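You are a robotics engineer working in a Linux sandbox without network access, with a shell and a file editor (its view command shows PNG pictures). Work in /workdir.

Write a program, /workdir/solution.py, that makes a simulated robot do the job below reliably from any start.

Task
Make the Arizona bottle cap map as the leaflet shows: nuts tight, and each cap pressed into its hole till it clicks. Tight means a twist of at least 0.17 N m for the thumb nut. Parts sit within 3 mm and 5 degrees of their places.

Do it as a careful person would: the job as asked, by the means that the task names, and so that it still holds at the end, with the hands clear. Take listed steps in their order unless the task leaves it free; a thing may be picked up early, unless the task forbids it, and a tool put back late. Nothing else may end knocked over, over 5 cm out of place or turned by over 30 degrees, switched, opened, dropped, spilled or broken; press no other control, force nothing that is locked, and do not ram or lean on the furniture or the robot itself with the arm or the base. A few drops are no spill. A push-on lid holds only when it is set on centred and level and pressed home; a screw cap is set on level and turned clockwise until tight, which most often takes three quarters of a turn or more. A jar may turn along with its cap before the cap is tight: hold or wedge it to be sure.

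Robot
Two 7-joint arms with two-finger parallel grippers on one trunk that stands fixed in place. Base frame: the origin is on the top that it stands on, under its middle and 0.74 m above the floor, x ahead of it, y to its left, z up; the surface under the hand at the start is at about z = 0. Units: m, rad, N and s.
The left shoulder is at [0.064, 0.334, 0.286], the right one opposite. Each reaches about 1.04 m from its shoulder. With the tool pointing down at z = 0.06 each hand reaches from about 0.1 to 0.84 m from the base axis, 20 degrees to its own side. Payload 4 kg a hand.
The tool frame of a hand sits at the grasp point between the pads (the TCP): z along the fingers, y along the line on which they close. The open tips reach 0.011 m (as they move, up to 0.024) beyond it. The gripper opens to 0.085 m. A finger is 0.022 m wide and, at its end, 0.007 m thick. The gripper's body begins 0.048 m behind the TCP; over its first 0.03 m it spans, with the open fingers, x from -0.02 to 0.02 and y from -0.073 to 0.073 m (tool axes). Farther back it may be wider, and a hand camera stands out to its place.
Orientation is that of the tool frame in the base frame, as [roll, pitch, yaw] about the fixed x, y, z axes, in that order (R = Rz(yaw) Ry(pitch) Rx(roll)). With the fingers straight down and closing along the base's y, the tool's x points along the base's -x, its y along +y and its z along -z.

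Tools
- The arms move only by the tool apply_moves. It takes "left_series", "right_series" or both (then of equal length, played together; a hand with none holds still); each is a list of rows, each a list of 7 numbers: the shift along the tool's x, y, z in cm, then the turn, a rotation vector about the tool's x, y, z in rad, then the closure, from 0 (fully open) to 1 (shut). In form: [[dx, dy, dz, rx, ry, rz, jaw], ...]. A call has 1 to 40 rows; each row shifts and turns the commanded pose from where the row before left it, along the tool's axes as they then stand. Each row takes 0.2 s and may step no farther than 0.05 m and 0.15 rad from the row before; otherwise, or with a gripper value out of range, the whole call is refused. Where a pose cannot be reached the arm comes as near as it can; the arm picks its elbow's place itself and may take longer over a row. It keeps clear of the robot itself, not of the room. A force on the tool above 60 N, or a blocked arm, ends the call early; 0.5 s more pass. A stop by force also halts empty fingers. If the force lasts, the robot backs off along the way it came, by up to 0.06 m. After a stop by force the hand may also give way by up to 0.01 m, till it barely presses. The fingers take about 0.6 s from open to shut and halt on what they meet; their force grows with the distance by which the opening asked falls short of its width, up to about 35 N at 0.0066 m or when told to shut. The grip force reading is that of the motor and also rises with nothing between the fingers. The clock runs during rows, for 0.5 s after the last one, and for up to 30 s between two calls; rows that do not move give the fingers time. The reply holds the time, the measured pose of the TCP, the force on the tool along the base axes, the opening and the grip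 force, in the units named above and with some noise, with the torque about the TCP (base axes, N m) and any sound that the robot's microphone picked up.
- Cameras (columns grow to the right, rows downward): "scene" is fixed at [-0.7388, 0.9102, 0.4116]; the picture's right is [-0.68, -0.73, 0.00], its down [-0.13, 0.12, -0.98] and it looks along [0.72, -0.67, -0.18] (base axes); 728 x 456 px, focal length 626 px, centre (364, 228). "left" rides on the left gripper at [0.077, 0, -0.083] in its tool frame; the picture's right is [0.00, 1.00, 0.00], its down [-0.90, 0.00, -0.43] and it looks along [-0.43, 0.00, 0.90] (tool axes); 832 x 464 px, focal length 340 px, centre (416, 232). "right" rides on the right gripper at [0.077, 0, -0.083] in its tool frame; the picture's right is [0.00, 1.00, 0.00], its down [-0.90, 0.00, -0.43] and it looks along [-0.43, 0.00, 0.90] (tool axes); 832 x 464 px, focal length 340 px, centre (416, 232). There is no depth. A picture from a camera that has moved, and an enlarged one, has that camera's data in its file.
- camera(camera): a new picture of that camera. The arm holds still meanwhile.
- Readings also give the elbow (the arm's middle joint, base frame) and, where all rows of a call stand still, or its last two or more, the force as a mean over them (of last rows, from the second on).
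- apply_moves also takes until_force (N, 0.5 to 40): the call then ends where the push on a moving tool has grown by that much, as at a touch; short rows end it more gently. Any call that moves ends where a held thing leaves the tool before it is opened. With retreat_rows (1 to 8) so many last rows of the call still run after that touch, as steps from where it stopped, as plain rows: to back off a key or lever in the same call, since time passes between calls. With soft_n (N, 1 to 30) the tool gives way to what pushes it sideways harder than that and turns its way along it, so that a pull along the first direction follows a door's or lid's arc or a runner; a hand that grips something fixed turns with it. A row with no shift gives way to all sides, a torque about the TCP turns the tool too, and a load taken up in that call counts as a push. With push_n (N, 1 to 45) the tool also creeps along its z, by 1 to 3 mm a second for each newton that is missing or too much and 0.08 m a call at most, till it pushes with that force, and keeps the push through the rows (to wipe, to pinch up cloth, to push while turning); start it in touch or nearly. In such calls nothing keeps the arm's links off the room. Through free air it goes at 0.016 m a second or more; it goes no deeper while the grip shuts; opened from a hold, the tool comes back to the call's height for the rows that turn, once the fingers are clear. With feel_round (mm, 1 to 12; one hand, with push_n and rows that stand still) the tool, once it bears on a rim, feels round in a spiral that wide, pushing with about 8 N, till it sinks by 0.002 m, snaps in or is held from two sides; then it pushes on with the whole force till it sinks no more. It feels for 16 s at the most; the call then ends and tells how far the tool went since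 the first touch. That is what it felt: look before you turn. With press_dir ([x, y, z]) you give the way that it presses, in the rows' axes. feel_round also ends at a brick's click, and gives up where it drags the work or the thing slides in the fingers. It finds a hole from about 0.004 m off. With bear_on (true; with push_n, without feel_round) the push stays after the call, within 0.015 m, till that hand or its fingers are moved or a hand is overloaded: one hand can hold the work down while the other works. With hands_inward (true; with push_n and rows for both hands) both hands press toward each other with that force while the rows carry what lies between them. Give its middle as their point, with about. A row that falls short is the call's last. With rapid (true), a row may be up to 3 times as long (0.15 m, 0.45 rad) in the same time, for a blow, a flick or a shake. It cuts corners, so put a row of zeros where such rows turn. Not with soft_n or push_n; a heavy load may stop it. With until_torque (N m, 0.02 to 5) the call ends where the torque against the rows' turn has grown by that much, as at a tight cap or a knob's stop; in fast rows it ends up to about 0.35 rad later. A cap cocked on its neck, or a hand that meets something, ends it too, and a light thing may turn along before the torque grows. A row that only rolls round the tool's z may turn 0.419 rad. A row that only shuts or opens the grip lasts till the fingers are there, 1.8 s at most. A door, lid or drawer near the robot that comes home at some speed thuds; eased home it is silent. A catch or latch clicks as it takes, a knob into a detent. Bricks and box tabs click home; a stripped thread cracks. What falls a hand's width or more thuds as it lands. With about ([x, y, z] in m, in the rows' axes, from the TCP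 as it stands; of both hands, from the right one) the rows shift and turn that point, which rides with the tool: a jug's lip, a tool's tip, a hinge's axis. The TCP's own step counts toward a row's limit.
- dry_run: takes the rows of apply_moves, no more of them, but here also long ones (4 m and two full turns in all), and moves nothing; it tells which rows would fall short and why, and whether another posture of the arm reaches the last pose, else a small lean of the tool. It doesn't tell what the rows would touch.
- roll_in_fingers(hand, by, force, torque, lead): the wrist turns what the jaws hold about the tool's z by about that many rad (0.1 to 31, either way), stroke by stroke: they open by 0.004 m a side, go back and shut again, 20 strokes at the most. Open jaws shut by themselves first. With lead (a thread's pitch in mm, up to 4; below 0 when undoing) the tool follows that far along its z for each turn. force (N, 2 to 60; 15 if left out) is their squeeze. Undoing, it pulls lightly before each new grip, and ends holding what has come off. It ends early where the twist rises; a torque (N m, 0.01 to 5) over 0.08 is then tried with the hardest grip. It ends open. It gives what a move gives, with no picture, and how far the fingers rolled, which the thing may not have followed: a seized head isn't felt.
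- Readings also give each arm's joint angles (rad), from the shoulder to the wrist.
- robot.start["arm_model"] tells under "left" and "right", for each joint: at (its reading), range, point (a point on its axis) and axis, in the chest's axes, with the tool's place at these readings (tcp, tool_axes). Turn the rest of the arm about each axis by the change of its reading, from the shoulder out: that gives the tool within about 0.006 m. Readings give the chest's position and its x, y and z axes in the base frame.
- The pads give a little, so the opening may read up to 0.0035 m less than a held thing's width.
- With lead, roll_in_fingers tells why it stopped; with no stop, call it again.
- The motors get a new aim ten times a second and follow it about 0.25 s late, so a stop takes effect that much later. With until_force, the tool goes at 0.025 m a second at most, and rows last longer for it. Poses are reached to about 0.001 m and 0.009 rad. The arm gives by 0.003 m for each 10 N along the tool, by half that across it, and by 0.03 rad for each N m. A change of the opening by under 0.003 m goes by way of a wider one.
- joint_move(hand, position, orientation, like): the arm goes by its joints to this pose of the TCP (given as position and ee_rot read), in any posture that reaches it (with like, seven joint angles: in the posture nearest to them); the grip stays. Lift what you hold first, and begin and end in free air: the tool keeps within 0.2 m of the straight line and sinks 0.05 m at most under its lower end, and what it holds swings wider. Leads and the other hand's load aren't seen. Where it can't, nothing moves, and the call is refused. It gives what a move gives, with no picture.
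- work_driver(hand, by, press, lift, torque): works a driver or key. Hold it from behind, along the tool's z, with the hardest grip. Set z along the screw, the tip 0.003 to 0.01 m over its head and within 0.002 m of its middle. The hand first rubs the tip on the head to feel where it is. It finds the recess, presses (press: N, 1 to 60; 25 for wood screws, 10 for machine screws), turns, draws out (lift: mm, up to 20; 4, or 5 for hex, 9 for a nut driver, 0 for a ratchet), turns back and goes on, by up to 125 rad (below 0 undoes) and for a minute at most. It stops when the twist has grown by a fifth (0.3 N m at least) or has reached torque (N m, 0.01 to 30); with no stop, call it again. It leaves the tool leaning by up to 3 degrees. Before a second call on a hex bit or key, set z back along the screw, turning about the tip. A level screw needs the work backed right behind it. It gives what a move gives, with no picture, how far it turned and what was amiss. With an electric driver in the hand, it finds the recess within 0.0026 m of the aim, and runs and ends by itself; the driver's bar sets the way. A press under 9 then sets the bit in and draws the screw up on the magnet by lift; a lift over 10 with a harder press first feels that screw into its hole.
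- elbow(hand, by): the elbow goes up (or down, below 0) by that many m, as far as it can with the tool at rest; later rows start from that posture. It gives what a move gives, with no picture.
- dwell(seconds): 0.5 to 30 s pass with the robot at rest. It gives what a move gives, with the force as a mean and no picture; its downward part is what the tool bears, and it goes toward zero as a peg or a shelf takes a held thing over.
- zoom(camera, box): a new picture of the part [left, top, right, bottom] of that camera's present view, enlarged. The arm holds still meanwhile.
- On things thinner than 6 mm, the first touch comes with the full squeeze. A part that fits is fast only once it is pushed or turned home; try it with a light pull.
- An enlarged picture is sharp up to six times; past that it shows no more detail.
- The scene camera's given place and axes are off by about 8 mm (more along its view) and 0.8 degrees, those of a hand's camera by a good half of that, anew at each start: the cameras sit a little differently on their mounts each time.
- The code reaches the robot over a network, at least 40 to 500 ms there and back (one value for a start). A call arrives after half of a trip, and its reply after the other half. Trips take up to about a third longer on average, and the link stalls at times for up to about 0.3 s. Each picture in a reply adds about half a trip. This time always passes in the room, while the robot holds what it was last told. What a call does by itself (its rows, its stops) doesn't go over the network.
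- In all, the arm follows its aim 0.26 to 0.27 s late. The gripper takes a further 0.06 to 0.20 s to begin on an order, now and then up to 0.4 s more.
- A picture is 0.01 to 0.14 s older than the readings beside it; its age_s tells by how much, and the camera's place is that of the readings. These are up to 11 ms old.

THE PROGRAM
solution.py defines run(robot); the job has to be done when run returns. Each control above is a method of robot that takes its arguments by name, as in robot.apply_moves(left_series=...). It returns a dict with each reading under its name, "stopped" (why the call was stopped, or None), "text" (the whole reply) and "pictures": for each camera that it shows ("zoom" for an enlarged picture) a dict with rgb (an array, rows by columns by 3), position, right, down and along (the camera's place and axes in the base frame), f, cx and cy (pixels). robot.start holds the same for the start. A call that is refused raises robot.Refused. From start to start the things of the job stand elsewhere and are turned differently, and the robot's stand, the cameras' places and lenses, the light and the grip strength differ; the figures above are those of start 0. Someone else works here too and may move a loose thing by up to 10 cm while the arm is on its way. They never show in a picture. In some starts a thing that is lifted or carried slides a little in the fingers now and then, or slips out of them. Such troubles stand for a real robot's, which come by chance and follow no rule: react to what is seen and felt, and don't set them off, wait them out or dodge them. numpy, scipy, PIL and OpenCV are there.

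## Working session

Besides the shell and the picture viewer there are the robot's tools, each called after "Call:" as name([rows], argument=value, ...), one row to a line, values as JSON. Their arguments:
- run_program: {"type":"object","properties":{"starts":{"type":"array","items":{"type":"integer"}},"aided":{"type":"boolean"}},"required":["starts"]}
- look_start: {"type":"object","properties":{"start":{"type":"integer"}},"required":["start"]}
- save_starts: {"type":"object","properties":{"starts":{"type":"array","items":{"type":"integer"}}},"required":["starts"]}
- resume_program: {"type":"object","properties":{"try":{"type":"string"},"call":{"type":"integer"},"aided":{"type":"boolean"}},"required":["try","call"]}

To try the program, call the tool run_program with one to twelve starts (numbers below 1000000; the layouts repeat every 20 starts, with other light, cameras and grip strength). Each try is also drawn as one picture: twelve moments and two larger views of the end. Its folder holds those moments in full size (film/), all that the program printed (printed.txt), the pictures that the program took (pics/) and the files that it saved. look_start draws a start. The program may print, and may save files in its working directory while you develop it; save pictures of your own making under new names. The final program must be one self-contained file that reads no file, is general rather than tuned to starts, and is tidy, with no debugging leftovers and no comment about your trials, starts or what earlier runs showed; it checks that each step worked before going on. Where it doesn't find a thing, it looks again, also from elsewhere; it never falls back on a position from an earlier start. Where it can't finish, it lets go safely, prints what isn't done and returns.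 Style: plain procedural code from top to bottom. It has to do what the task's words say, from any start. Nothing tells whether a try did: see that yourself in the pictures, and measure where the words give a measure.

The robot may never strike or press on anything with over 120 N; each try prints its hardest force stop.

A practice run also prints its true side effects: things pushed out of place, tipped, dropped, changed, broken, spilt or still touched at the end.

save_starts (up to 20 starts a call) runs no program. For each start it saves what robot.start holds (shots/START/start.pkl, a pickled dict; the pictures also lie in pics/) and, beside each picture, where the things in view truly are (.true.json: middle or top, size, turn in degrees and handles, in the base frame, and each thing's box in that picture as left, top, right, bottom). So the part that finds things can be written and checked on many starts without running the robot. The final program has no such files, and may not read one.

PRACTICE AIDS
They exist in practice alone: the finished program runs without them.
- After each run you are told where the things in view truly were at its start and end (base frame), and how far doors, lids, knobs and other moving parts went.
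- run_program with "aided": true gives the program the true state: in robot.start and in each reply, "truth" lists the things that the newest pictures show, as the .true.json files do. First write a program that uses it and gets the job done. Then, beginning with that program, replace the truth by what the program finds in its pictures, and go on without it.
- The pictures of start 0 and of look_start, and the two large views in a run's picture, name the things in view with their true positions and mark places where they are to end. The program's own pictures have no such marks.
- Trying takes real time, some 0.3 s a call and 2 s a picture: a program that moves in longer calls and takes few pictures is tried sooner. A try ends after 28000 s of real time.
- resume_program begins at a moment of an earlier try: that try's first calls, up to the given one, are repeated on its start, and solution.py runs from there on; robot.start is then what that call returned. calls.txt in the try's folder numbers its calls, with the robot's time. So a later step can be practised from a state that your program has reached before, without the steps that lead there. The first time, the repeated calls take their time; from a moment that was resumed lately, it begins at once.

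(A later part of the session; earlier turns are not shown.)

```bash
cd /workdir && cat src/h_parts.py src/i_boards.py src/j_stock.py
```

```text
# ---------------------------------------------------------------- loose parts

def support(points):
    """The height of what lies under points."""
    height = np.zeros(np.shape(points)[:-1])
    for pose, half, top in world["blocks"].values():
        inside = (np.abs(turned(points[..., :2] - pose[:2], -pose[2])) < half).all(-1)
        height = np.where(inside, np.maximum(height, top), height)
    for at, radius, top in world["posts"]["pegs"]:
        height = np.where(np.linalg.norm(points[..., :2] - at[:2], axis=-1) < radius, top, height)
    return height


def is_taken(points, margin):
    """Whether points lie at a part that is already known."""
    known = [part["centre"] for part in world["loose"]] + [at for at, _, _ in world["posts"]["map"]]
    return np.any([np.linalg.norm(points[..., :2] - at[:2], axis=-1) < margin for at in known], axis=0)


def odd_spots(views, low, high, cell=0.002):
    """A grid over the surfaces, and how much the colour at each point stands out from its surroundings."""
    grid = level_grid(low, high, cell, 0)
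    grid[..., 2] = cv2.GaussianBlur(support(grid), (0, 0), 3) + 0.009
    total, count = 0, 0
    for view in views:
        logs = np.log(sample(view, grid) + 15)
        tones = np.dstack([logs[..., 1] - logs[..., 0], 0.6 * (logs[..., 1] - logs[..., 2]), 0.25 * logs[..., 1] - 1.1])
        usual = cv2.medianBlur(np.clip(128 + 160 * tones, 0, 255).astype(np.uint8), 25)
        odd = np.minimum(np.linalg.norm(tones - (usual - 127.5) / 160, axis=-1), 0.25)
        seen = cv2.resize(np.float32(~hidden(view["at"], grid[::4, ::4])), odd.shape[::-1]) * sample(view, grid, unblocked(view))
        seen = cv2.erode(seen, np.ones((7, 7)))
        total = total + seen * cv2.GaussianBlur(cv2.morphologyEx(cv2.GaussianBlur(odd, (0, 0), 1), cv2.MORPH_OPEN, np.ones((5, 5))), (0, 0), 2)
        count = count + seen
    return grid, total / np.maximum(count, 1)


def half_height(kind, axis):
    """How far a part reaches below its centre."""
    radius, z = np.array(PROFILES[kind]).T / 1000
    return (radius * np.hypot(*axis[:2]) - z * axis[2]).max()


def resting_axes(kind):
    """The ways in which a part can lie: upright, upside down, propped on an edge or on its side."""
    tilts = {"spacer": ((0.55, 6), (1.57, 16)), "nut": ((0.55, 6), (1.57, 16), (2.6, 6)), "cap": ((0.4, 6), (2.75, 6))}
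    leaning = [np.cos(tilt) * UP + np.sin(tilt) * out for tilt, count in tilts[kind]
               for out in heading(np.arange(count) * 2 * np.pi / count)]
    return [UP, *([-UP] * (kind != "spacer")), *leaning]


def best_place(view, field, pixels, allowed, kind, axis, near):
    """The allowed pixel at which the outline of a part best lies on the edges of a shrunken picture."""
    scale = field.shape[1] / view["rgb"].shape[1]
    turn = with_axis(axis)
    points, tangents = part_outline(kind)((view["at"] - near) @ turn)
    points, origin = near + points @ turn.T, project(view, near)
    along = unit(project(view, points + 0.0005 * unit(tangents) @ turn.T) - project(view, points))
    score = match(field, (project(view, points) - origin)[:, ::-1] * scale, along * [1, -1])
    score[~allowed] = -1
    return pixels.reshape(-1, 2)[score.argmax()], score.max()


def fit_part(views, kind, centre, axis):
    """Fit a part that rests on something, and rate the fit."""
    level = abs(axis[2]) > 0.99
    slack = np.array([0.01, 0.01, *([1e-5, 1e-4, 1e-4, 1e-4] if level else [0.0003, 0.1, 0.1, 0.1])])
    centre, turn, score = fit_outline(views, part_outline(kind), centre, with_axis(axis), slack, (0.003, 0.0015, 0.0008))
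    return {"kind": kind, "centre": centre, "axis": axis if level else turn[:, 2], "score": score - (0 if level else 0.08)}


def find_part(view, kind, near, spread):
    """The best fit of a kind of part within spread of a point in a picture."""
    scale = min(1, (near - view["at"]) @ view["axes"][:, 2] / view["f"] / 0.0006)
    image, free = (cv2.resize(v, None, fx=scale, fy=scale, interpolation=cv2.INTER_AREA) for v in (view["rgb"], unblocked(view)))
    field = edge_field(image, 1.0, 0.03) * cv2.erode(free, np.ones((3, 3)))
    pixels = (np.dstack(np.mgrid[:field.shape[0], :field.shape[1]][::-1]) + 0.5) / scale
    places = on_level(view, pixels, near[2])
    allowed = (np.linalg.norm(places - near, axis=-1) < spread) & ~is_taken(places, 0.01)
    guesses = [(axis, *best_place(view, field, pixels, allowed, kind, axis, near)) for axis in resting_axes(kind)]
    guesses = guesses[:1] + sorted(guesses[1:], key=lambda guess: -guess[2])[:4]
    fits = []
    for axis, pixel, _ in guesses:
        around = on_level(view, pixel, near[2]) + 0.008 * np.vstack([heading(SIDES), 0 * UP])
        for floor in np.unique(support(around)):
            fits.append(fit_part([view], kind, on_level(view, pixel, floor + half_height(kind, axis)), axis))
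    return max(fits, key=lambda fit: fit["score"])


def kind_of(name):
    return name if name in SIZE else "cap"


def tone_of(view, part):
    """How yellow and how red a part looks, going by its more colourful half, since glare washes colours out."""
    radii = np.sqrt(np.linspace(0.05, 0.85 if part["kind"] == "cap" else 0.65, 10)) * SIZE[part["kind"]][0]
    colours = sample(view, part["centre"] + radii[:, None, None] * (heading(SIDES) @ view["axes"].T)).reshape(-1, 3)
    dull = colours.min(1) < 200
    logs = np.log((colours[dull] if dull.mean() > 0.12 else colours) + 15)
    tones = np.column_stack([logs[:, 1] - logs[:, 2], logs[:, 0] - logs[:, 1]])
    return np.median(tones[np.argsort(np.linalg.norm(tones, axis=1))[len(tones) // 2:]], axis=0)


def name_by_tone(kind, tone):
    """The part of a kind that has such a tone, or None. A spacer mirrors what is around it, and only must not be gaudy."""
    if kind == "spacer":
        return kind if np.linalg.norm(tone) < 0.62 else None
    misses = {name: from_segment(tone, 0.35 * np.array(usual), 2 * np.array(usual)) / (1 + np.linalg.norm(usual) / 2)
              for name, usual in TONES.items() if kind_of(name) == kind}
    name = min(misses, key=misses.get)
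    return name if misses[name] < 0.25 else None


def is_empty_hole(view, part):
    """Whether what looks like a cap is only a hole of the cutout: it lies at one and lacks the printed ring."""
    pose, _, top = world["blocks"]["cutout"]
    if part["kind"] != "cap" or np.linalg.norm(placed(pose, HOLES, top) - part["centre"], axis=1).min() > 0.012:
        return False
    ring = joined([raised(circle(0, radius, 32), SIZE["cap"][1] / 2) for radius in RING_EDGES])
    return fit_outline([view], lambda _: ring, part["centre"], with_axis(part["axis"]), np.full(6, 5e-4), (0.001,))[2] < 0.4


def thread_down(view, nut, former):
    """The axis of a nut, pointing away from its threaded end. Where no end shows, as it was thought to be before."""
    toward = unit(view["at"] - nut["centre"])
    shown = nut["axis"] * np.sign(nut["axis"] @ toward)
    if shown @ toward < 0.3:
        return shown if shown @ former > 0 else -shown
    _, _, score = fit_outline([view], lambda _: raised(circle(0, 0.0032, 32), 0), nut["centre"] + SIZE["nut"][1] / 2 * shown,
                              with_axis(shown), np.array([5e-4, 5e-4, 5e-4, 1e-4, 1e-4, 1e-4]), (0.0012,))
    return -shown if score > 0.35 else shown


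def is_same(part, other):
    """Whether two sightings of a part agree on where and how it lies."""
    aligned = part["axis"] @ other["axis"]
    return np.linalg.norm(part["centre"] - other["centre"]) < 0.004 and (abs(aligned) if part["kind"] == "spacer" else aligned) > 0.97


def identify(view, near, spread, names, former=None):
    """The part, of those named, that a picture shows within spread of a point, or None. former is its last sighting."""
    found = []
    for kind in sorted({kind_of(name) for name in names}):
        part = find_part(view, kind, near, spread)
        if kind == "nut":
            part["axis"] = thread_down(view, part, former["axis"] if former else UP)
        part["name"] = former["name"] if former and is_same(part, former) else name_by_tone(kind, tone_of(view, part))
        if part["name"] in names and part["score"] > 0.27 and not is_taken(part["centre"], 0.008) and not is_empty_hole(view, part):
            found.append(part)
    return max(found, key=lambda part: part["score"] - SURE_SCORE[part["kind"]], default=None)


# ---------------------------------------------------------------- the tray, the plaque and the cutout

def joined(outlines):
    return tuple(np.vstack(pieces) for pieces in zip(*outlines))


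def raised(outline, z):
    """Points and tangents in space of a flat outline."""
    points, normals = outline
    return np.column_stack([points, np.full(len(points), z)]), np.column_stack([turned(normals, np.pi / 2), np.zeros(len(points))])


def about_z(yaw):
    return Rotation.from_rotvec(yaw * UP).as_matrix()


def flat_pose(centre, turn):
    return np.array([*centre[:2], np.arctan2(turn[1, 0], turn[0, 0])])


def bare_stud(eye, place):
    """The outline of what shows of a stud, with its top as the origin."""
    covered = MAP_TOP if CUTOUT in world["fitted"] else PLAQUE_TOP + SIZE["spacer"][1] * (("spacer", place) in world["fitted"])
    return round_outline(eye, ((3, 1000 * (covered - STUD_TOP)), (3, -0.9), (2.1, 0)), 32)


def studs_outline(eye):
    tops = np.column_stack([STUDS, np.zeros(3)])
    outlines = [bare_stud(eye - top, place) for place, top in enumerate(tops)]
    return joined([(points + top, tangents) for (points, tangents), top in zip(outlines, tops)])


def plaque_outline(_):
    return raised(polygon(rectangle(PLAQUE_HALF) - MAP_ON_PLAQUE, 0.005), 0)


def cutout_outline(_):
    rims = [raised(circle(hole, radius, 24), z) for place, hole in enumerate(HOLES)
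            for radius, z in HOLE_RIMS if (HOLE_COLOURS[place], place) not in world["fitted"] or z == 0]
    return joined([raised(polygon(OUTLINE, 0.005), 0), *rims])


def fit_board(views, outline, pose, z, reaches=(0.006, 0.003, 0.0015, 0.0008)):
    """The pose (x, y, yaw) of a level board whose top is at z, and the score of the fit."""
    centre, turn, score = fit_outline(views, outline, np.append(pose[:2], z), about_z(pose[2]),
                                      np.array([0.01, 0.01, 1e-6, 1e-6, 1e-6, 0.1]), reaches)
    return flat_pose(centre, turn), score


def seat_of(name, place):
    """Where the centre of a fitted part belongs."""
    kind = kind_of(name)
    return placed(world["map"], (HOLES if kind == "cap" else STUDS)[place], SEAT_HEIGHT[kind])


def set_map(pose):
    """Put the plaque, with all that is fitted to it, at a pose."""
    world["map"] = pose
    world["blocks"]["plaque"] = (np.append(placed(pose, -MAP_ON_PLAQUE), pose[2]), PLAQUE_HALF, PLAQUE_TOP)
    world["posts"]["map"] = [(stud, 0.003, STUD_TOP) for stud in placed(pose, STUDS)]
    for name, place in world["fitted"]:
        if name == "cutout":
            world["blocks"]["cutout"] = (pose, CUTOUT_HALF, MAP_TOP)
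        else:
            seat, (radius, height) = seat_of(name, place), SIZE[kind_of(name)]
            world["posts"]["map"].append((seat, radius, seat[2] + height / 2))


def set_cutout(centre, turn):
    """Put the loose cutout, which may lie aslant, at a pose."""
    world["cutout"] = (centre, turn)
    world["blocks"]["cutout"] = (flat_pose(centre, turn), CUTOUT_HALF, centre[2] + np.abs(turn[2, :2]) @ CUTOUT_HALF)


def search_cutout(views, z):
    outline = joined([polygon(OUTLINE, 0.003), *(circle(hole, HOLE_RIMS[1][0], 16) for hole in HOLES)])
    return search_outline(views, outline, z - 0.002, *AREA, np.radians(np.arange(-180, 180, 2)))


def search_map(views):
    """The rough pose of the map: by the cutout once that is on, else by the plaque and its lettering."""
    if CUTOUT in world["fitted"]:
        return search_cutout(views, MAP_TOP)[0]
    pose, _ = search_outline(views, polygon(rectangle(PLAQUE_HALF), 0.003), PLAQUE_TOP, *AREA, np.radians(np.arange(-180, 0, 1.5)))
    letters = level_grid(*LETTERING, 0.002, 0)[..., :2]
    contrasts = []
    for sign in (1, -1):
        points = placed(pose, sign * letters, PLAQUE_TOP)
        seen = [np.log(sample(view, points) + 15)[..., 1].std() for view in views if in_sight(view, points).all()]
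        contrasts.append(np.median(seen) if seen else 0.15)
    pose[2] += np.pi * np.argmax(contrasts)
    return np.append(placed(pose, MAP_ON_PLAQUE), pose[2])


def measure_map():
    """Fit the map's pose from close by, best by studs that lie bare, and tell whether the fit is sound."""
    pose = world["map"]
    view = snap(look_at(np.append(pose[:2], PLAQUE_TOP), 0.27))
    if CUTOUT in world["fitted"]:
        pose, score = fit_board([view], cutout_outline, pose, MAP_TOP)
    else:
        pose, score = fit_board([view], plaque_outline, pose, PLAQUE_TOP)
        studs = placed(pose, STUDS, STUD_TOP - 0.01)
        if from_block(studs, *world["blocks"]["cutout"]).min() > 0.02:
            views = [close_up(stud, 0.05) for stud in studs]
            pose, score = fit_board(views, studs_outline, pose, STUD_TOP, (0.003, 0.0015, 0.0008, 0.0005))
    if score > 0.25:
        set_map(pose)
    return score > 0.25


def locate_map():
    if not measure_map():
        set_map(search_map(overview()))
        if not measure_map():
            raise Trouble("the plaque cannot be made out")


def fit_cutout(view, centre, turn, reaches=(0.008, 0.004, 0.002, 0.001)):
    return fit_outline([view], cutout_outline, centre, turn, np.array([0.01, 0.01, 0.01, 0.1, 0.1, 0.1]), reaches)


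def locate_cutout():
    """Find the loose cutout where it was last seen, or else anywhere."""
    for _ in range(3):
        centre, turn = world["cutout"]
        view = snap(look_at(centre, 0.3))
        fits = [fit_cutout(view, centre, turn)]
        if fits[0][2] < 0.35:
            for z in (0.008, 0.025, 0.04, 0.055):
                pose, _ = search_cutout([view], z)
                fits.append(fit_cutout(view, np.append(pose[:2], z), about_z(pose[2]), (0.012, 0.008, 0.004, 0.002, 0.001)))
        centre, turn, score = max(fits, key=lambda fit: fit[2])
        if score > 0.35:
            return set_cutout(centre, turn)
        views = overview()
        pose, _, z = max(((*search_cutout(views, z), z) for z in (0.008, 0.025, 0.044)), key=lambda found: found[1])
        set_cutout(np.append(pose[:2], z), about_z(pose[2]))
    raise Missing("the cutout is nowhere to be seen")


# ---------------------------------------------------------------- taking stock

def missing():
    """The names of the parts that are neither fitted nor known to lie somewhere."""
    wanted = Counter(name for name, place in STEPS if (name, place) not in world["fitted"] and name != "cutout")
    return list(wanted - Counter(part["name"] for part in world["loose"]))


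def calibrate(hand, views):
    """Add close views of the caps from four sides to those of a hand, and fit its camera's mount to them."""
    pose, _, _ = world["blocks"]["tray"]
    target = np.array([pose[0] + 0.03, pose[1] + 0.04 * (hand == "left"), CAP_TOP_ON_PEG])
    for side, lean in ((0, 0), (90, LENS_TILT), (180, 0), (-90, 0)):
        sides = np.radians(side + np.arange(-30, 31, 15))
        if np.isfinite(plan_look(hand, target, 0.2, sides, [lean])[1]):
            views.append(snap(look_at(target, 0.2, [hand], sides=sides, leans=[lean])))
    if not fit_mount(hand, [view for view in views if view["hand"] == hand]):
        raise Trouble(f"the {hand} camera could not be calibrated")


def list_caps(views):
    """Note the caps that stand on the tray's pegs, with the pegs and pins."""
    rings = np.vstack([rings_in(view) for view in views])
    pose, _, _ = world["blocks"]["tray"]
    world["loose"], world["posts"]["pegs"], world["posts"]["pins"] = [], [], []
    for at in placed(pose, level_grid((-0.096, -0.124), (0.1, 0.13), (0.064, 0.062), 0)[..., :2].reshape(-1, 2), CAP_TOP_ON_PEG):
        near = rings[np.linalg.norm(rings - at, axis=1) < 0.012]
        if len(near) < 2:
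            world["posts"]["pins"].append((at, 0.003, PEG_TOP))
            continue
        cap = {"kind": "cap", "centre": np.median(near, axis=0) - SIZE["cap"][1] / 2 * UP, "axis": UP}
        tones = [tone_of(view, cap) for view in views if in_sight(view, cap["centre"] + 0.016 * heading(SIDES)).all()]
        names = Counter(name_by_tone("cap", tone) for tone in sorted(tones, key=np.linalg.norm)[len(tones) // 2:])
        world["posts"]["pegs"].append((cap["centre"], PEG_RADIUS, PEG_TOP))
        world["loose"] += [dict(cap, name=name) for name, _ in names.most_common(1) if name]


def is_open(points):
    """Whether a part could lie at points and be seen there."""
    gaps = [from_room(points)] + [from_post(points, base, 0.045, 0.3) for base in world["bases"].values()]
    return np.minimum.reduce(gaps) > 0


def standing_out(views, count):
    """Places that stand out from their surroundings and that nothing known explains, the plainest first."""
    grid, odd = odd_spots(views, *AREA)
    spots = grid[tuple(peaks(odd, 6, 0.06).T)]
    pose, half, _ = world["blocks"]["cutout"]
    holes = np.linalg.norm(spots[:, None, :2] - placed(pose, HOLES), axis=-1).min(1) < 0.018
    clutter = spots[:, 1] > max(pose[1], world["map"][1]) + 0.18
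    return spots[is_open(spots) & ~is_taken(spots, 0.018) & ~holes & ~clutter][:count]


def second_look(part, view):
    """A doubtful part as a picture from another side shows it, or None where that does not bear it out."""
    way = view["at"] - part["centre"]
    choices = {"sides": np.arctan2(way[1], way[0]) + SIDES[4:-3], "leans": (0.0, 0.22)}
    if not can_look(part["centre"], 0.2, **choices):
        return None
    seen = identify(snap(look_at(part["centre"], 0.2, **choices), part["centre"], 0.07), part["centre"], 0.012, [part["name"]], part)
    sure = SURE_SCORE[part["kind"]]
    return seen if seen and (seen["score"] > sure or is_same(seen, part) and seen["score"] + part["score"] > 2 * sure - 0.1) else None


def inspect(spots, spread):
    """Look closely at places for the missing parts, taking first those that are in sight."""
    spots = list(spots)
    while spots and missing():
        spot = spots.pop(next((i for i, spot in enumerate(spots[:10]) if watcher(spot)), 0))
        if spread < 0.02 and is_taken(spot, 0.014) or not (watcher(spot) or can_look(spot, 0.26)):
            continue
        view = close_up(spot, 2 * spread + 0.045)
        part = identify(view, spot, spread, missing())
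        if part and part["score"] < SURE_SCORE[part["kind"]]:
            part = second_look(part, view)
        world["loose"] += [part] if part else []


def sweep(middle, reach):
    """Places that cover the surfaces within reach of a point, the nearest first."""
    spots = level_grid(middle[:2] - 0.72, middle[:2] + 0.72, 0.06, 0).reshape(-1, 3)
    spots[:, 2] = support(spots) + 0.006
    away = np.linalg.norm(spots[:, :2] - middle[:2], axis=1)
    inside = (spots[:, :2] > AREA[0]).all(1) & (spots[:, :2] < AREA[1]).all(1) & is_open(spots) & (away < reach)
    return spots[inside][np.argsort(away[inside])]


def find_missing(name):
    """Look for parts that have gone astray: close to where they went, then all over."""
    while world["lost at"]:
        spots = sweep(world["lost at"].pop(), 0.125)
        if missing() and len(spots):
            inspect(spots[:1], 0.045)
        if missing() and len(spots):
            inspect(standing_out([snap(look_at(spots[0], 0.3))], 8), 0.015)
            inspect(spots[1:], 0.045)
        if missing():
            inspect(standing_out(overview(), 25), 0.015)
    if not any(part["name"] == name for part in world["loose"]):
        inspect(standing_out(overview(), 25), 0.015)
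        inspect(sweep(world["blocks"]["tray"][0], 0.65), 0.045)
    if not any(part["name"] == name for part in world["loose"]):
        raise Missing(f"no {name} part is to be seen")


def survey():
    """Find the room, the boards and the parts, and calibrate both cameras."""
    rise()
    views = overview()
    for hand in HANDS:
        fit_mount(hand, [view for view in views if view["hand"] == hand])
    find_room(views)
    tray, _ = search_outline(views, polygon(rectangle(TRAY_HALF), 0.003), TRAY_TOP, *AREA, np.radians(np.arange(-45, 45, 1.5)))
    cutout, _ = search_cutout(views, CUTOUT_TOP_ON_REST)
    world["blocks"].update(tray=(tray, TRAY_HALF, TRAY_TOP), rest=(cutout, CUTOUT_HALF, CUTOUT_TOP_ON_REST - CUTOUT_THICKNESS))
    set_cutout(np.append(cutout[:2], CUTOUT_TOP_ON_REST), about_z(cutout[2]))
    set_map(search_map(views))
    for hand in HANDS:
        calibrate(hand, views)
    list_caps(views)
    inspect(standing_out(views[:len(OVERVIEW)], 25), 0.015)
    locate_map()
```

```bash
cd /workdir && cat src/k_plan.py src/l_hold.py
```

```text
# ---------------------------------------------------------------- planning grips

def rate(hand, tcp, tool, opening, closed, but=None, hover=HOVER):
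    """The cost of working at each tool pose, coming down from above, and the posture to come from."""
    cost = np.full(len(tcp), np.inf)
    above = np.zeros((len(tcp), 7))
    balls = np.vstack([finger_balls(width) for width in (opening, (opening + closed) / 2, closed)])
    fingers = np.minimum(finger_clearance(tcp, tool, balls, but), finger_clearance(tcp + hover * UP, tool, balls, but))
    for swing in (0.0, 0.5, -0.5):
        tried = np.flatnonzero((fingers > 0.0005) & (cost > 0.8))
        if not len(tried):
            break
        total, gaps = 0, np.inf
        for height in (0, hover):
            joints, awkward = postures(hand, tcp[tried] + height * UP, tool[tried], swing)
            gaps = np.minimum(gaps, clearance(hand, joints, opening, REST[other_hand(hand)]))
            total = total + awkward / 2
        total = np.where(gaps > 0.004, total + 50 * np.maximum(0, 0.025 - gaps), np.inf)
        better = total < cost[tried]
        cost[tried[better]], above[tried[better]] = total[better], joints[better]
    return cost + 400 * np.maximum(0, 0.002 - fingers), above


def cheapest(hand, tcp, tool, opening, closed, extra=0.0, but=None, hover=HOVER):
    """The best of several tool poses for one hand."""
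    cost, above = rate(hand, tcp, tool, opening, closed, but, hover)
    cost = cost + extra + 0.06 * np.abs(above - joints_of(hand)).max(1)
    i = cost.argmin()
    return {"cost": cost[i], "hand": hand, "tcp": tcp[i], "tool": tool[i], "above": above[i],
            "opening": opening, "index": i}


def corner_poses(kind, corner, side, lean, sign):
    """Tool poses that bring a lower corner of the pads, the back one for a positive sign, to a point."""
    tool = tool_axes(side, lean)
    return corner + 0.011 * sign[:, None] * tool[:, :, 0] - tip_reach(2 * SIZE[kind][0]) * tool[:, :, 2], tool


def sides_of(part):
    axis = part["axis"]
    return SIDES if abs(axis[2]) > 0.97 else np.arctan2(axis[1], axis[0]) + np.array([0, np.pi])


def grips(part, leans):
    """Tool poses that take a part across its round side, and a cap across its rim."""
    kind, middle = part["kind"], part["centre"]
    side, lean = (v.ravel() for v in np.meshgrid(sides_of(part), leans))
    inset = np.sign(lean) * np.interp(np.abs(lean), [0.17, 0.45, 0.8, 1.05], [0.010, 0.005, 0, -0.003])
    if kind == "cap":
        middle, depth = middle - SIZE[kind][1] / 2 * part["axis"], np.interp(np.abs(lean), [0, 0.26], [0.0031, 0.0053])
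    else:
        depth = min(half_height(kind, part["axis"]) - TIPS_ABOVE_FOOT[kind], 0.007)
    return corner_poses(kind, middle - np.outer(depth, UP) - inset[:, None] * heading(side), side, lean, np.sign(lean))


def skirt_grips(cap):
    """Tool poses that take a cap whose rim lies on something: only the corners of the pads hold on its sloping skirt."""
    side, sign = (v.ravel() for v in np.meshgrid(sides_of(cap), (1, -1)))
    corner = cap["centre"] - 0.002 * cap["axis"] - 0.001 * sign[:, None] * heading(side)
    return corner_poses("cap", corner, side, sign * SKIRT_LEAN - np.arcsin(heading(side) @ cap["axis"]), sign)


def upright_lean(kind, axis):
    """The lean of the tool at which a part stands upright, for its axis in the tool frame. A spacer has no wrong end."""
    ends = 2 if kind == "spacer" else 1
    return wrap(ends * (np.arctan2(axis[..., 0], -axis[..., 2]) - LEAN_RANGE.mean())) / ends + LEAN_RANGE.mean()


def tilt_cost(tilt):
    """The cost of letting go of a part at a tilt; from beyond the last bound it would not fall upright."""
    return 2 * np.maximum(0, np.abs(tilt) - 0.2) + 5 * (np.abs(tilt) > 1.17)


def plan_grip(hand, part, leans, onward, relay, whim=0.0):
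    """The best grip on a part. onward is the cost of putting it on its seat at each lean, relay that of setting it down first."""
    kind, width = part["kind"], 2 * SIZE[part["kind"]][0]
    tcp, tool = grips(part, leans)
    plain = len(tcp)
    if kind == "cap" and part["axis"][2] > 0.8 and len(leans) > 1:
        tcp, tool = (np.concatenate(both) for both in zip((tcp, tool), skirt_grips(part)))
    needed = upright_lean(kind, part["axis"] @ tool)
    off = np.abs(needed[:, None] - leans)
    direct = np.where(off.min(1) < 0.1, onward[off.argmin(1)], np.inf)
    indirect = relay + tilt_cost(needed - np.clip(needed, *LEAN_RANGE))
    extra = (np.minimum(direct, indirect) + 0.8 * np.abs(lean_of(tool)) + 1.5 * (np.arange(len(tcp)) >= plain)
             + world["random"].uniform(0, whim, len(tcp)))
    plan = cheapest(hand, tcp, tool, width + 0.012, width, extra, part)
    return dict(plan, part=part, direct=(direct < indirect)[plan["index"]], skirt=plan["index"] >= plain)


def put_costs(hand, kind, seat, leans):
    """The cost of putting a part on its seat, for each lean of the tool. A nut is turned from straight above."""
    width = 2 * SIZE[kind][0]
    tcp, tool = grips({"kind": kind, "centre": seat + 0.01 * (kind == "cap") * UP, "axis": UP}, leans)
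    costs = rate(hand, tcp, tool, width + 0.008, width)[0].reshape(len(leans), -1).min(1)
    return np.where((leans == 0) | (kind != "nut"), costs + 0.15 * (not at_rest(other_hand(hand))), np.inf)


def held_lean():
    """The lean of the tool at which the held part stands upright."""
    lean = upright_lean(kind_of(world["held"]["name"]), world["held"]["turn"][:, 2])
    return lean if abs(lean) > 0.07 else 0.0


def lowest_of_hand(tool):
    """How far the hand reaches below the centre of the held part, for each of some tool axes."""
    held = world["held"]
    width = 2 * SIZE[kind_of(held["name"])][0]
    balls = np.vstack([finger_balls(width), hand_balls(width)])
    return -(carried(balls, -tool @ held["centre"], tool)[..., 2] - balls[:, 3]).min(1)


def plan_put(seat):
    """How to put the held part upright on its seat, or as near above it as the fingers allow."""
    held = world["held"]
    kind = kind_of(held["name"])
    width, tool = 2 * SIZE[kind][0], tool_axes(SIDES, held_lean())
    short = np.maximum(0, support(seat) + 0.002 + lowest_of_hand(tool) - seat[2])
    tcp = seat + np.outer(short, UP) - tool @ held["centre"]
    plan = cheapest(held["hand"], tcp, tool, width + 0.008, width, hover=SEAT_HOVER[kind])
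    if np.isinf(plan["cost"]):
        raise Trouble(f"the {held['name']} part cannot be put in its place with this grip")
    return plan


def plan_above(kind, seat, hands=HANDS):
    """How to work on a part on its seat from straight above."""
    width = 2 * SIZE[kind][0]
    tcp = np.tile(seat + (tip_reach(width) + (0.002 if kind == "cap" else -0.002)) * UP, (len(SIDES), 1))
    plan = min((cheapest(hand, tcp, tool_axes(SIDES), width + 0.008, width, hover=SEAT_HOVER[kind]) for hand in hands),
               key=lambda plan: plan["cost"])
    if np.isinf(plan["cost"]):
        raise Trouble(f"no hand can get above the {kind}'s place")
    return plan


def best_grip(name, seat, whim):
    """The plan for taking the next part: straight from above where that goes well, else with any lean.

    A part that has strayed onto the plaque comes first, since it is in the way there."""
    parts = [part for part in world["loose"] if part["name"] == name]
    parts = [part for part in parts if from_block(part["centre"] * [1, 1, 0], *world["blocks"]["plaque"]) < 0] or parts
    for leans in (LEANS[:1], LEANS):
        onward = {hand: put_costs(hand, kind_of(name), seat, leans) for hand in HANDS}
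        relay = RELAY_COST + min(costs[0] for costs in onward.values())
        best = min((plan_grip(hand, part, leans, onward[hand], relay, whim) for part in parts for hand in HANDS), key=lambda plan: plan["cost"])
        if best["cost"] < RELAY_COST - 0.5:
            break
    return best


def free_spots(on_pegs):
    """Clear and level places at the height of their floor, or the empty pegs."""
    if on_pegs:
        return [np.append(at[:2], top) for at, _, top in world["posts"]["pegs"] if not is_taken(at, 0.025)]
    spots = level_grid((0.14, -0.46), (0.52, world["map"][1] + 0.1), 0.015, 0).reshape(-1, 3)
    spots[:, 2] = support(spots)
    around = spots[:, None] + np.vstack([radius * heading(SIDES) for radius in (0.008, 0.016, 0.024, 0.032)]) + 0.005 * UP
    level = (support(around) == spots[:, 2:]).all(1) & (spots[:, 2] <= PLAQUE_TOP)
    return list(spots[level & (from_kit(around).min(1) > 0.004) & (from_room(spots) > 0.04)])


def plan_set_down(seat):
    """How to set the held part down as upright as may be, where it can be taken again for its seat."""
    held = world["held"]
    hand, kind, axis = held["hand"], kind_of(held["name"]), held["turn"][:, 2]
    needed, width = upright_lean(kind, axis), 2 * SIZE[kind][0]
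    leans = np.clip(needed, *LEAN_RANGE) * (np.array([1, 0.9, 0.75, 0.55]) if abs(needed) > 0.4 else np.ones(1))
    side, lean = (v.ravel() for v in np.meshgrid(SIDES, leans))
    tool = tool_axes(side, lean)
    feet = np.array([half_height(kind, turn @ axis) for turn in tool])
    clear = np.maximum(feet, 0.002 + lowest_of_hand(tool))
    onward = {name: put_costs(name, kind, seat, LEANS[:1]) for name in HANDS}
    plans = []
    for on_pegs in (True, False) if kind == "cap" and abs(needed) < 0.7 else (False,):
        heights = feet if on_pegs else clear
        spots = sorted(free_spots(on_pegs), key=lambda spot: np.linalg.norm(spot[:2] - [0.33, seat[1] - 0.15]))
        for spot in spots[::max(1, len(spots) // 20)]:
            tcp = spot + np.outer(heights, UP) - tool @ held["centre"]
            plan = cheapest(hand, tcp, tool, width + 0.01, width, tilt_cost(needed - lean) + 60 * (heights - feet))
            if np.isfinite(plan["cost"]):
                part = {"name": held["name"], "kind": kind, "centre": spot + half_height(kind, UP) * UP, "axis": UP}
                again = min(plan_grip(name, dict(part, centre=spot + 0.01 * UP), LEANS[:1], onward[name], 6)["cost"] for name in HANDS)
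                away = np.linalg.norm(plan["tcp"] - pose_of(hand)[0])
                plans.append(dict(plan, part=part, cost=plan["cost"] + min(again, 6) + 2 * (not on_pegs) + 2 * away))
    if not plans:
        raise Trouble(f"there is no room to set the {held['name']} part down")
    return min(plans, key=lambda plan: plan["cost"])


def plan_roll(plan):
    """The posture above a nut from which the hand can roll clockwise the farthest, and that angle."""
    hand = plan["hand"]
    joints = np.tile(postures(hand, plan["tcp"][None], plan["tool"][None], plan["above"][2])[0], (55, 1))
    _, axes, _, tool = forward(hand, joints[0])
    joints[:, 6] = np.linspace(-2.7, 2.7, 55) * np.sign(axes[0, 6] @ tool[0, :, 2])
    gaps = clearance(hand, joints, plan["opening"], REST[other_hand(hand)])
    _, first, last = max((min(gaps[first:last + 1].min(), 0.018) * 250 + 0.1 * (last - first) - 0.02 * abs(first + last - 54), first, last)
                         for first in range(55) for last in range(first + 8, min(first + 37, 55)))
    return np.append(plan["above"][:6], joints[first, 6]), 0.1 * (last - first)


# ---------------------------------------------------------------- taking and holding parts

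def go_above(plan):
    make_room(plan["hand"])
    if not world["held"]:
        set_jaws(plan["hand"], plan["opening"])
    travel(plan["hand"], plan["above"])


def hold(hand, name, centre, turn, balls):
    """Note where a thing sits in the hand; balls (x, y, z, radius) cover it in its own frame."""
    tcp, tool = pose_of(hand)
    centre, turn = (centre - tcp) @ tool, tool.T @ turn
    world["held"] = {"hand": hand, "name": name, "centre": centre, "turn": turn,
                     "balls": [(*(centre + turn @ ball[:3]), ball[3]) for ball in np.array(balls, float)]}


def let_go(hand, opening, height=HOVER):
    world["held"] = None
    set_jaws(hand, opening)
    lift(hand, height)


def forget(part):
    world["loose"] = [other for other in world["loose"] if other is not part]


def look_again(hand, part):
    """See a part anew from above it, and return it as it is now, or None where it has gone."""
    forget(part)
    seen = identify(snap(hand, part["centre"], 0.085), part["centre"], 0.022, [part["name"]], part)
    if seen and (seen["score"] > SURE_SCORE[part["kind"]] or is_same(seen, part)):
        world["loose"].append(seen)
        return seen
    return None


def pick(part, plan):
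    """Go down around a part, grip it and lift it. Tells whether the hand has it."""
    hand, tcp, tool, kind = plan["hand"], plan["tcp"], plan["tool"], part["kind"]
    settle(hand, tcp + 0.022 * UP, tool)
    if slide(hand, tcp, tool, step=0.003, until_force=4)["stopped"] and pose_of(hand)[0][2] > tcp[2] + 0.002:
        lift(hand, HOVER - 0.01)
        return False
    settle(hand, tcp, tool)
    set_jaws(hand, SKIRT_SQUEEZE if plan["skirt"] else RIM_SQUEEZE if kind == "cap" else 0.0)
    if plan["skirt"]:
        lift(hand, 0.005, step=0.00025)
    least, most = (-0.0062, -0.003) if plan["skirt"] else (-0.0016 if kind == "cap" else -0.003, 0.0032)
    if is_empty(hand) or not least < reading(hand, "gripper_width") - 2 * SIZE[kind][0] < most:
        let_go(hand, plan["opening"])
        return False
    forget(part)
    at, tool = pose_of(hand)
    across, centre = tool[:, 1], part["centre"] + 0.003 * plan["skirt"] * UP
    hold(hand, part["name"], centre + across * ((at - centre) @ across),
         with_axis(unit(part["axis"] - across * (part["axis"] @ across))), [(0, 0, 0, SIZE[kind][0] + 0.002)])
    try:
        lift(hand, 0.012, step=0.003)
    except Trouble:
        world["lost at"].pop()
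        world["loose"].append(part)
        let_go(hand, plan["opening"], HOVER - 0.012)
        return False
    lift(hand, HOVER - 0.012)
    return True


def refit_held():
    """See how the part sits between the fingers, since it may have slid."""
    held = world["held"]
    tcp, tool = pose_of(held["hand"])
    view = in_tool_frame(snap(held["hand"], tcp + tool @ held["centre"], 0.055))
    outline, slack = part_outline(kind_of(held["name"])), np.array([0.001, 0.0004, 0.001, 0.02, 0.06, 1e-4])
    fits = []
    for sunk, tipped in ((0, 0), (0.004, 0), (0, 0.4), (0, -0.4), (0.004, 0.4), (0.004, -0.4)):
        centre, turn, score = fit_outline([view], outline, held["centre"] - sunk * UP @ tool,
                                          Rotation.from_rotvec([0, tipped, 0]).as_matrix() @ held["turn"], slack, (0.003, 0.0015, 0.0008))
        fits.append((score - 0.04 * bool(sunk or tipped), centre, turn))
    score, centre, turn = max(fits, key=lambda fit: fit[0])
    if score > 0.25:
        held.update(centre=centre, turn=turn)


def set_down(seat):
    """Set the held part down so that it can be taken anew."""
    refit_held()
    plan = plan_set_down(seat)
    go_above(plan)
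    settle(plan["hand"], plan["tcp"] + 0.014 * UP, plan["tool"])
    slide(plan["hand"], plan["tcp"] - 0.0015 * UP, plan["tool"], step=0.0015, until_force=3)
    world["loose"].append(plan["part"])
    let_go(plan["hand"], plan["opening"])


def fetch(name, seat):
    """Get a part into a hand that can put it on its seat, setting it down on the way where one grip cannot do both."""
    unseen = None
    for tries in range(16):
        find_missing(name)
        plan = best_grip(name, seat, 0.15 * tries)
        thought = plan["part"]
        if np.isinf(plan["cost"]):
            forget(thought)
            world["lost at"].append(thought["centre"])
            continue
        go_above(plan)
        part = look_again(plan["hand"], thought)
        if part is None and unseen and is_same(thought, unseen):
            part = thought
            world["loose"].append(part)
        if part is None:
            unseen = thought
            world["lost at"].append(thought["centre"])
        elif is_same(part, thought) and pick(part, dict(plan, tcp=plan["tcp"] + part["centre"] - thought["centre"])):
            if plan["direct"]:
                return plan["hand"]
            set_down(seat)
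    raise Trouble(f"no {name} part could be picked up")


def poise(seat, height, most_change):
    """Hold the part upright at a height above its seat, and give the tool pose that puts it on the seat."""
    held = world["held"]
    hand, (_, tool) = held["hand"], pose_of(held["hand"])
    settle(hand, seat + height * UP - tool @ held["centre"], tool)
    refit_held()
    if abs(held_lean() - lean_of(tool)) > most_change:
        raise Trouble(f"the {held['name']} part sits aslant in the fingers")
    tool = tool_axes(side_of(tool), held_lean())
    return seat - tool @ held["centre"], tool


def lower_on_stud(seat, most_change, most_short):
    """Lower the held part over a stud to within most_short of its seat, trying a little to each side where it stops sooner."""
    hand, name = world["held"]["hand"], world["held"]["name"]
    entry = STUD_TOP + SIZE[name][1] / 2 + 0.0025 - seat[2]
    tcp, tool = poise(seat, entry + 0.0055, most_change)
    for shift in (0 * UP, 0 * UP, *0.0011 * heading(SIDES[::6])):
        settle(hand, tcp + shift + entry * UP, tool)
        slide(hand, tcp + shift - 0.003 * UP, tool, step=0.001, until_force=4)
        if pose_of(hand)[0][2] - tcp[2] < most_short:
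            return
        lift(hand, tcp[2] + entry - pose_of(hand)[0][2])
    raise Trouble(f"the {name} does not go onto its stud")


def lower_to_hole(seat):
    """Bring the held cap as low over its hole as the fingers allow."""
    hand = world["held"]["hand"]
    tcp, tool = poise(seat, 0.018, 0.3)
    tcp[2] += max(0.003, MAP_TOP + 0.0008 + lowest_of_hand(tool[None])[0] - seat[2])
    slide(hand, tcp, tool, step=0.002, until_force=2)
    if pose_of(hand)[0][2] > tcp[2] + 0.002:
        raise Trouble("something lies in the cap's way")
    settle(hand, tcp, tool)
```

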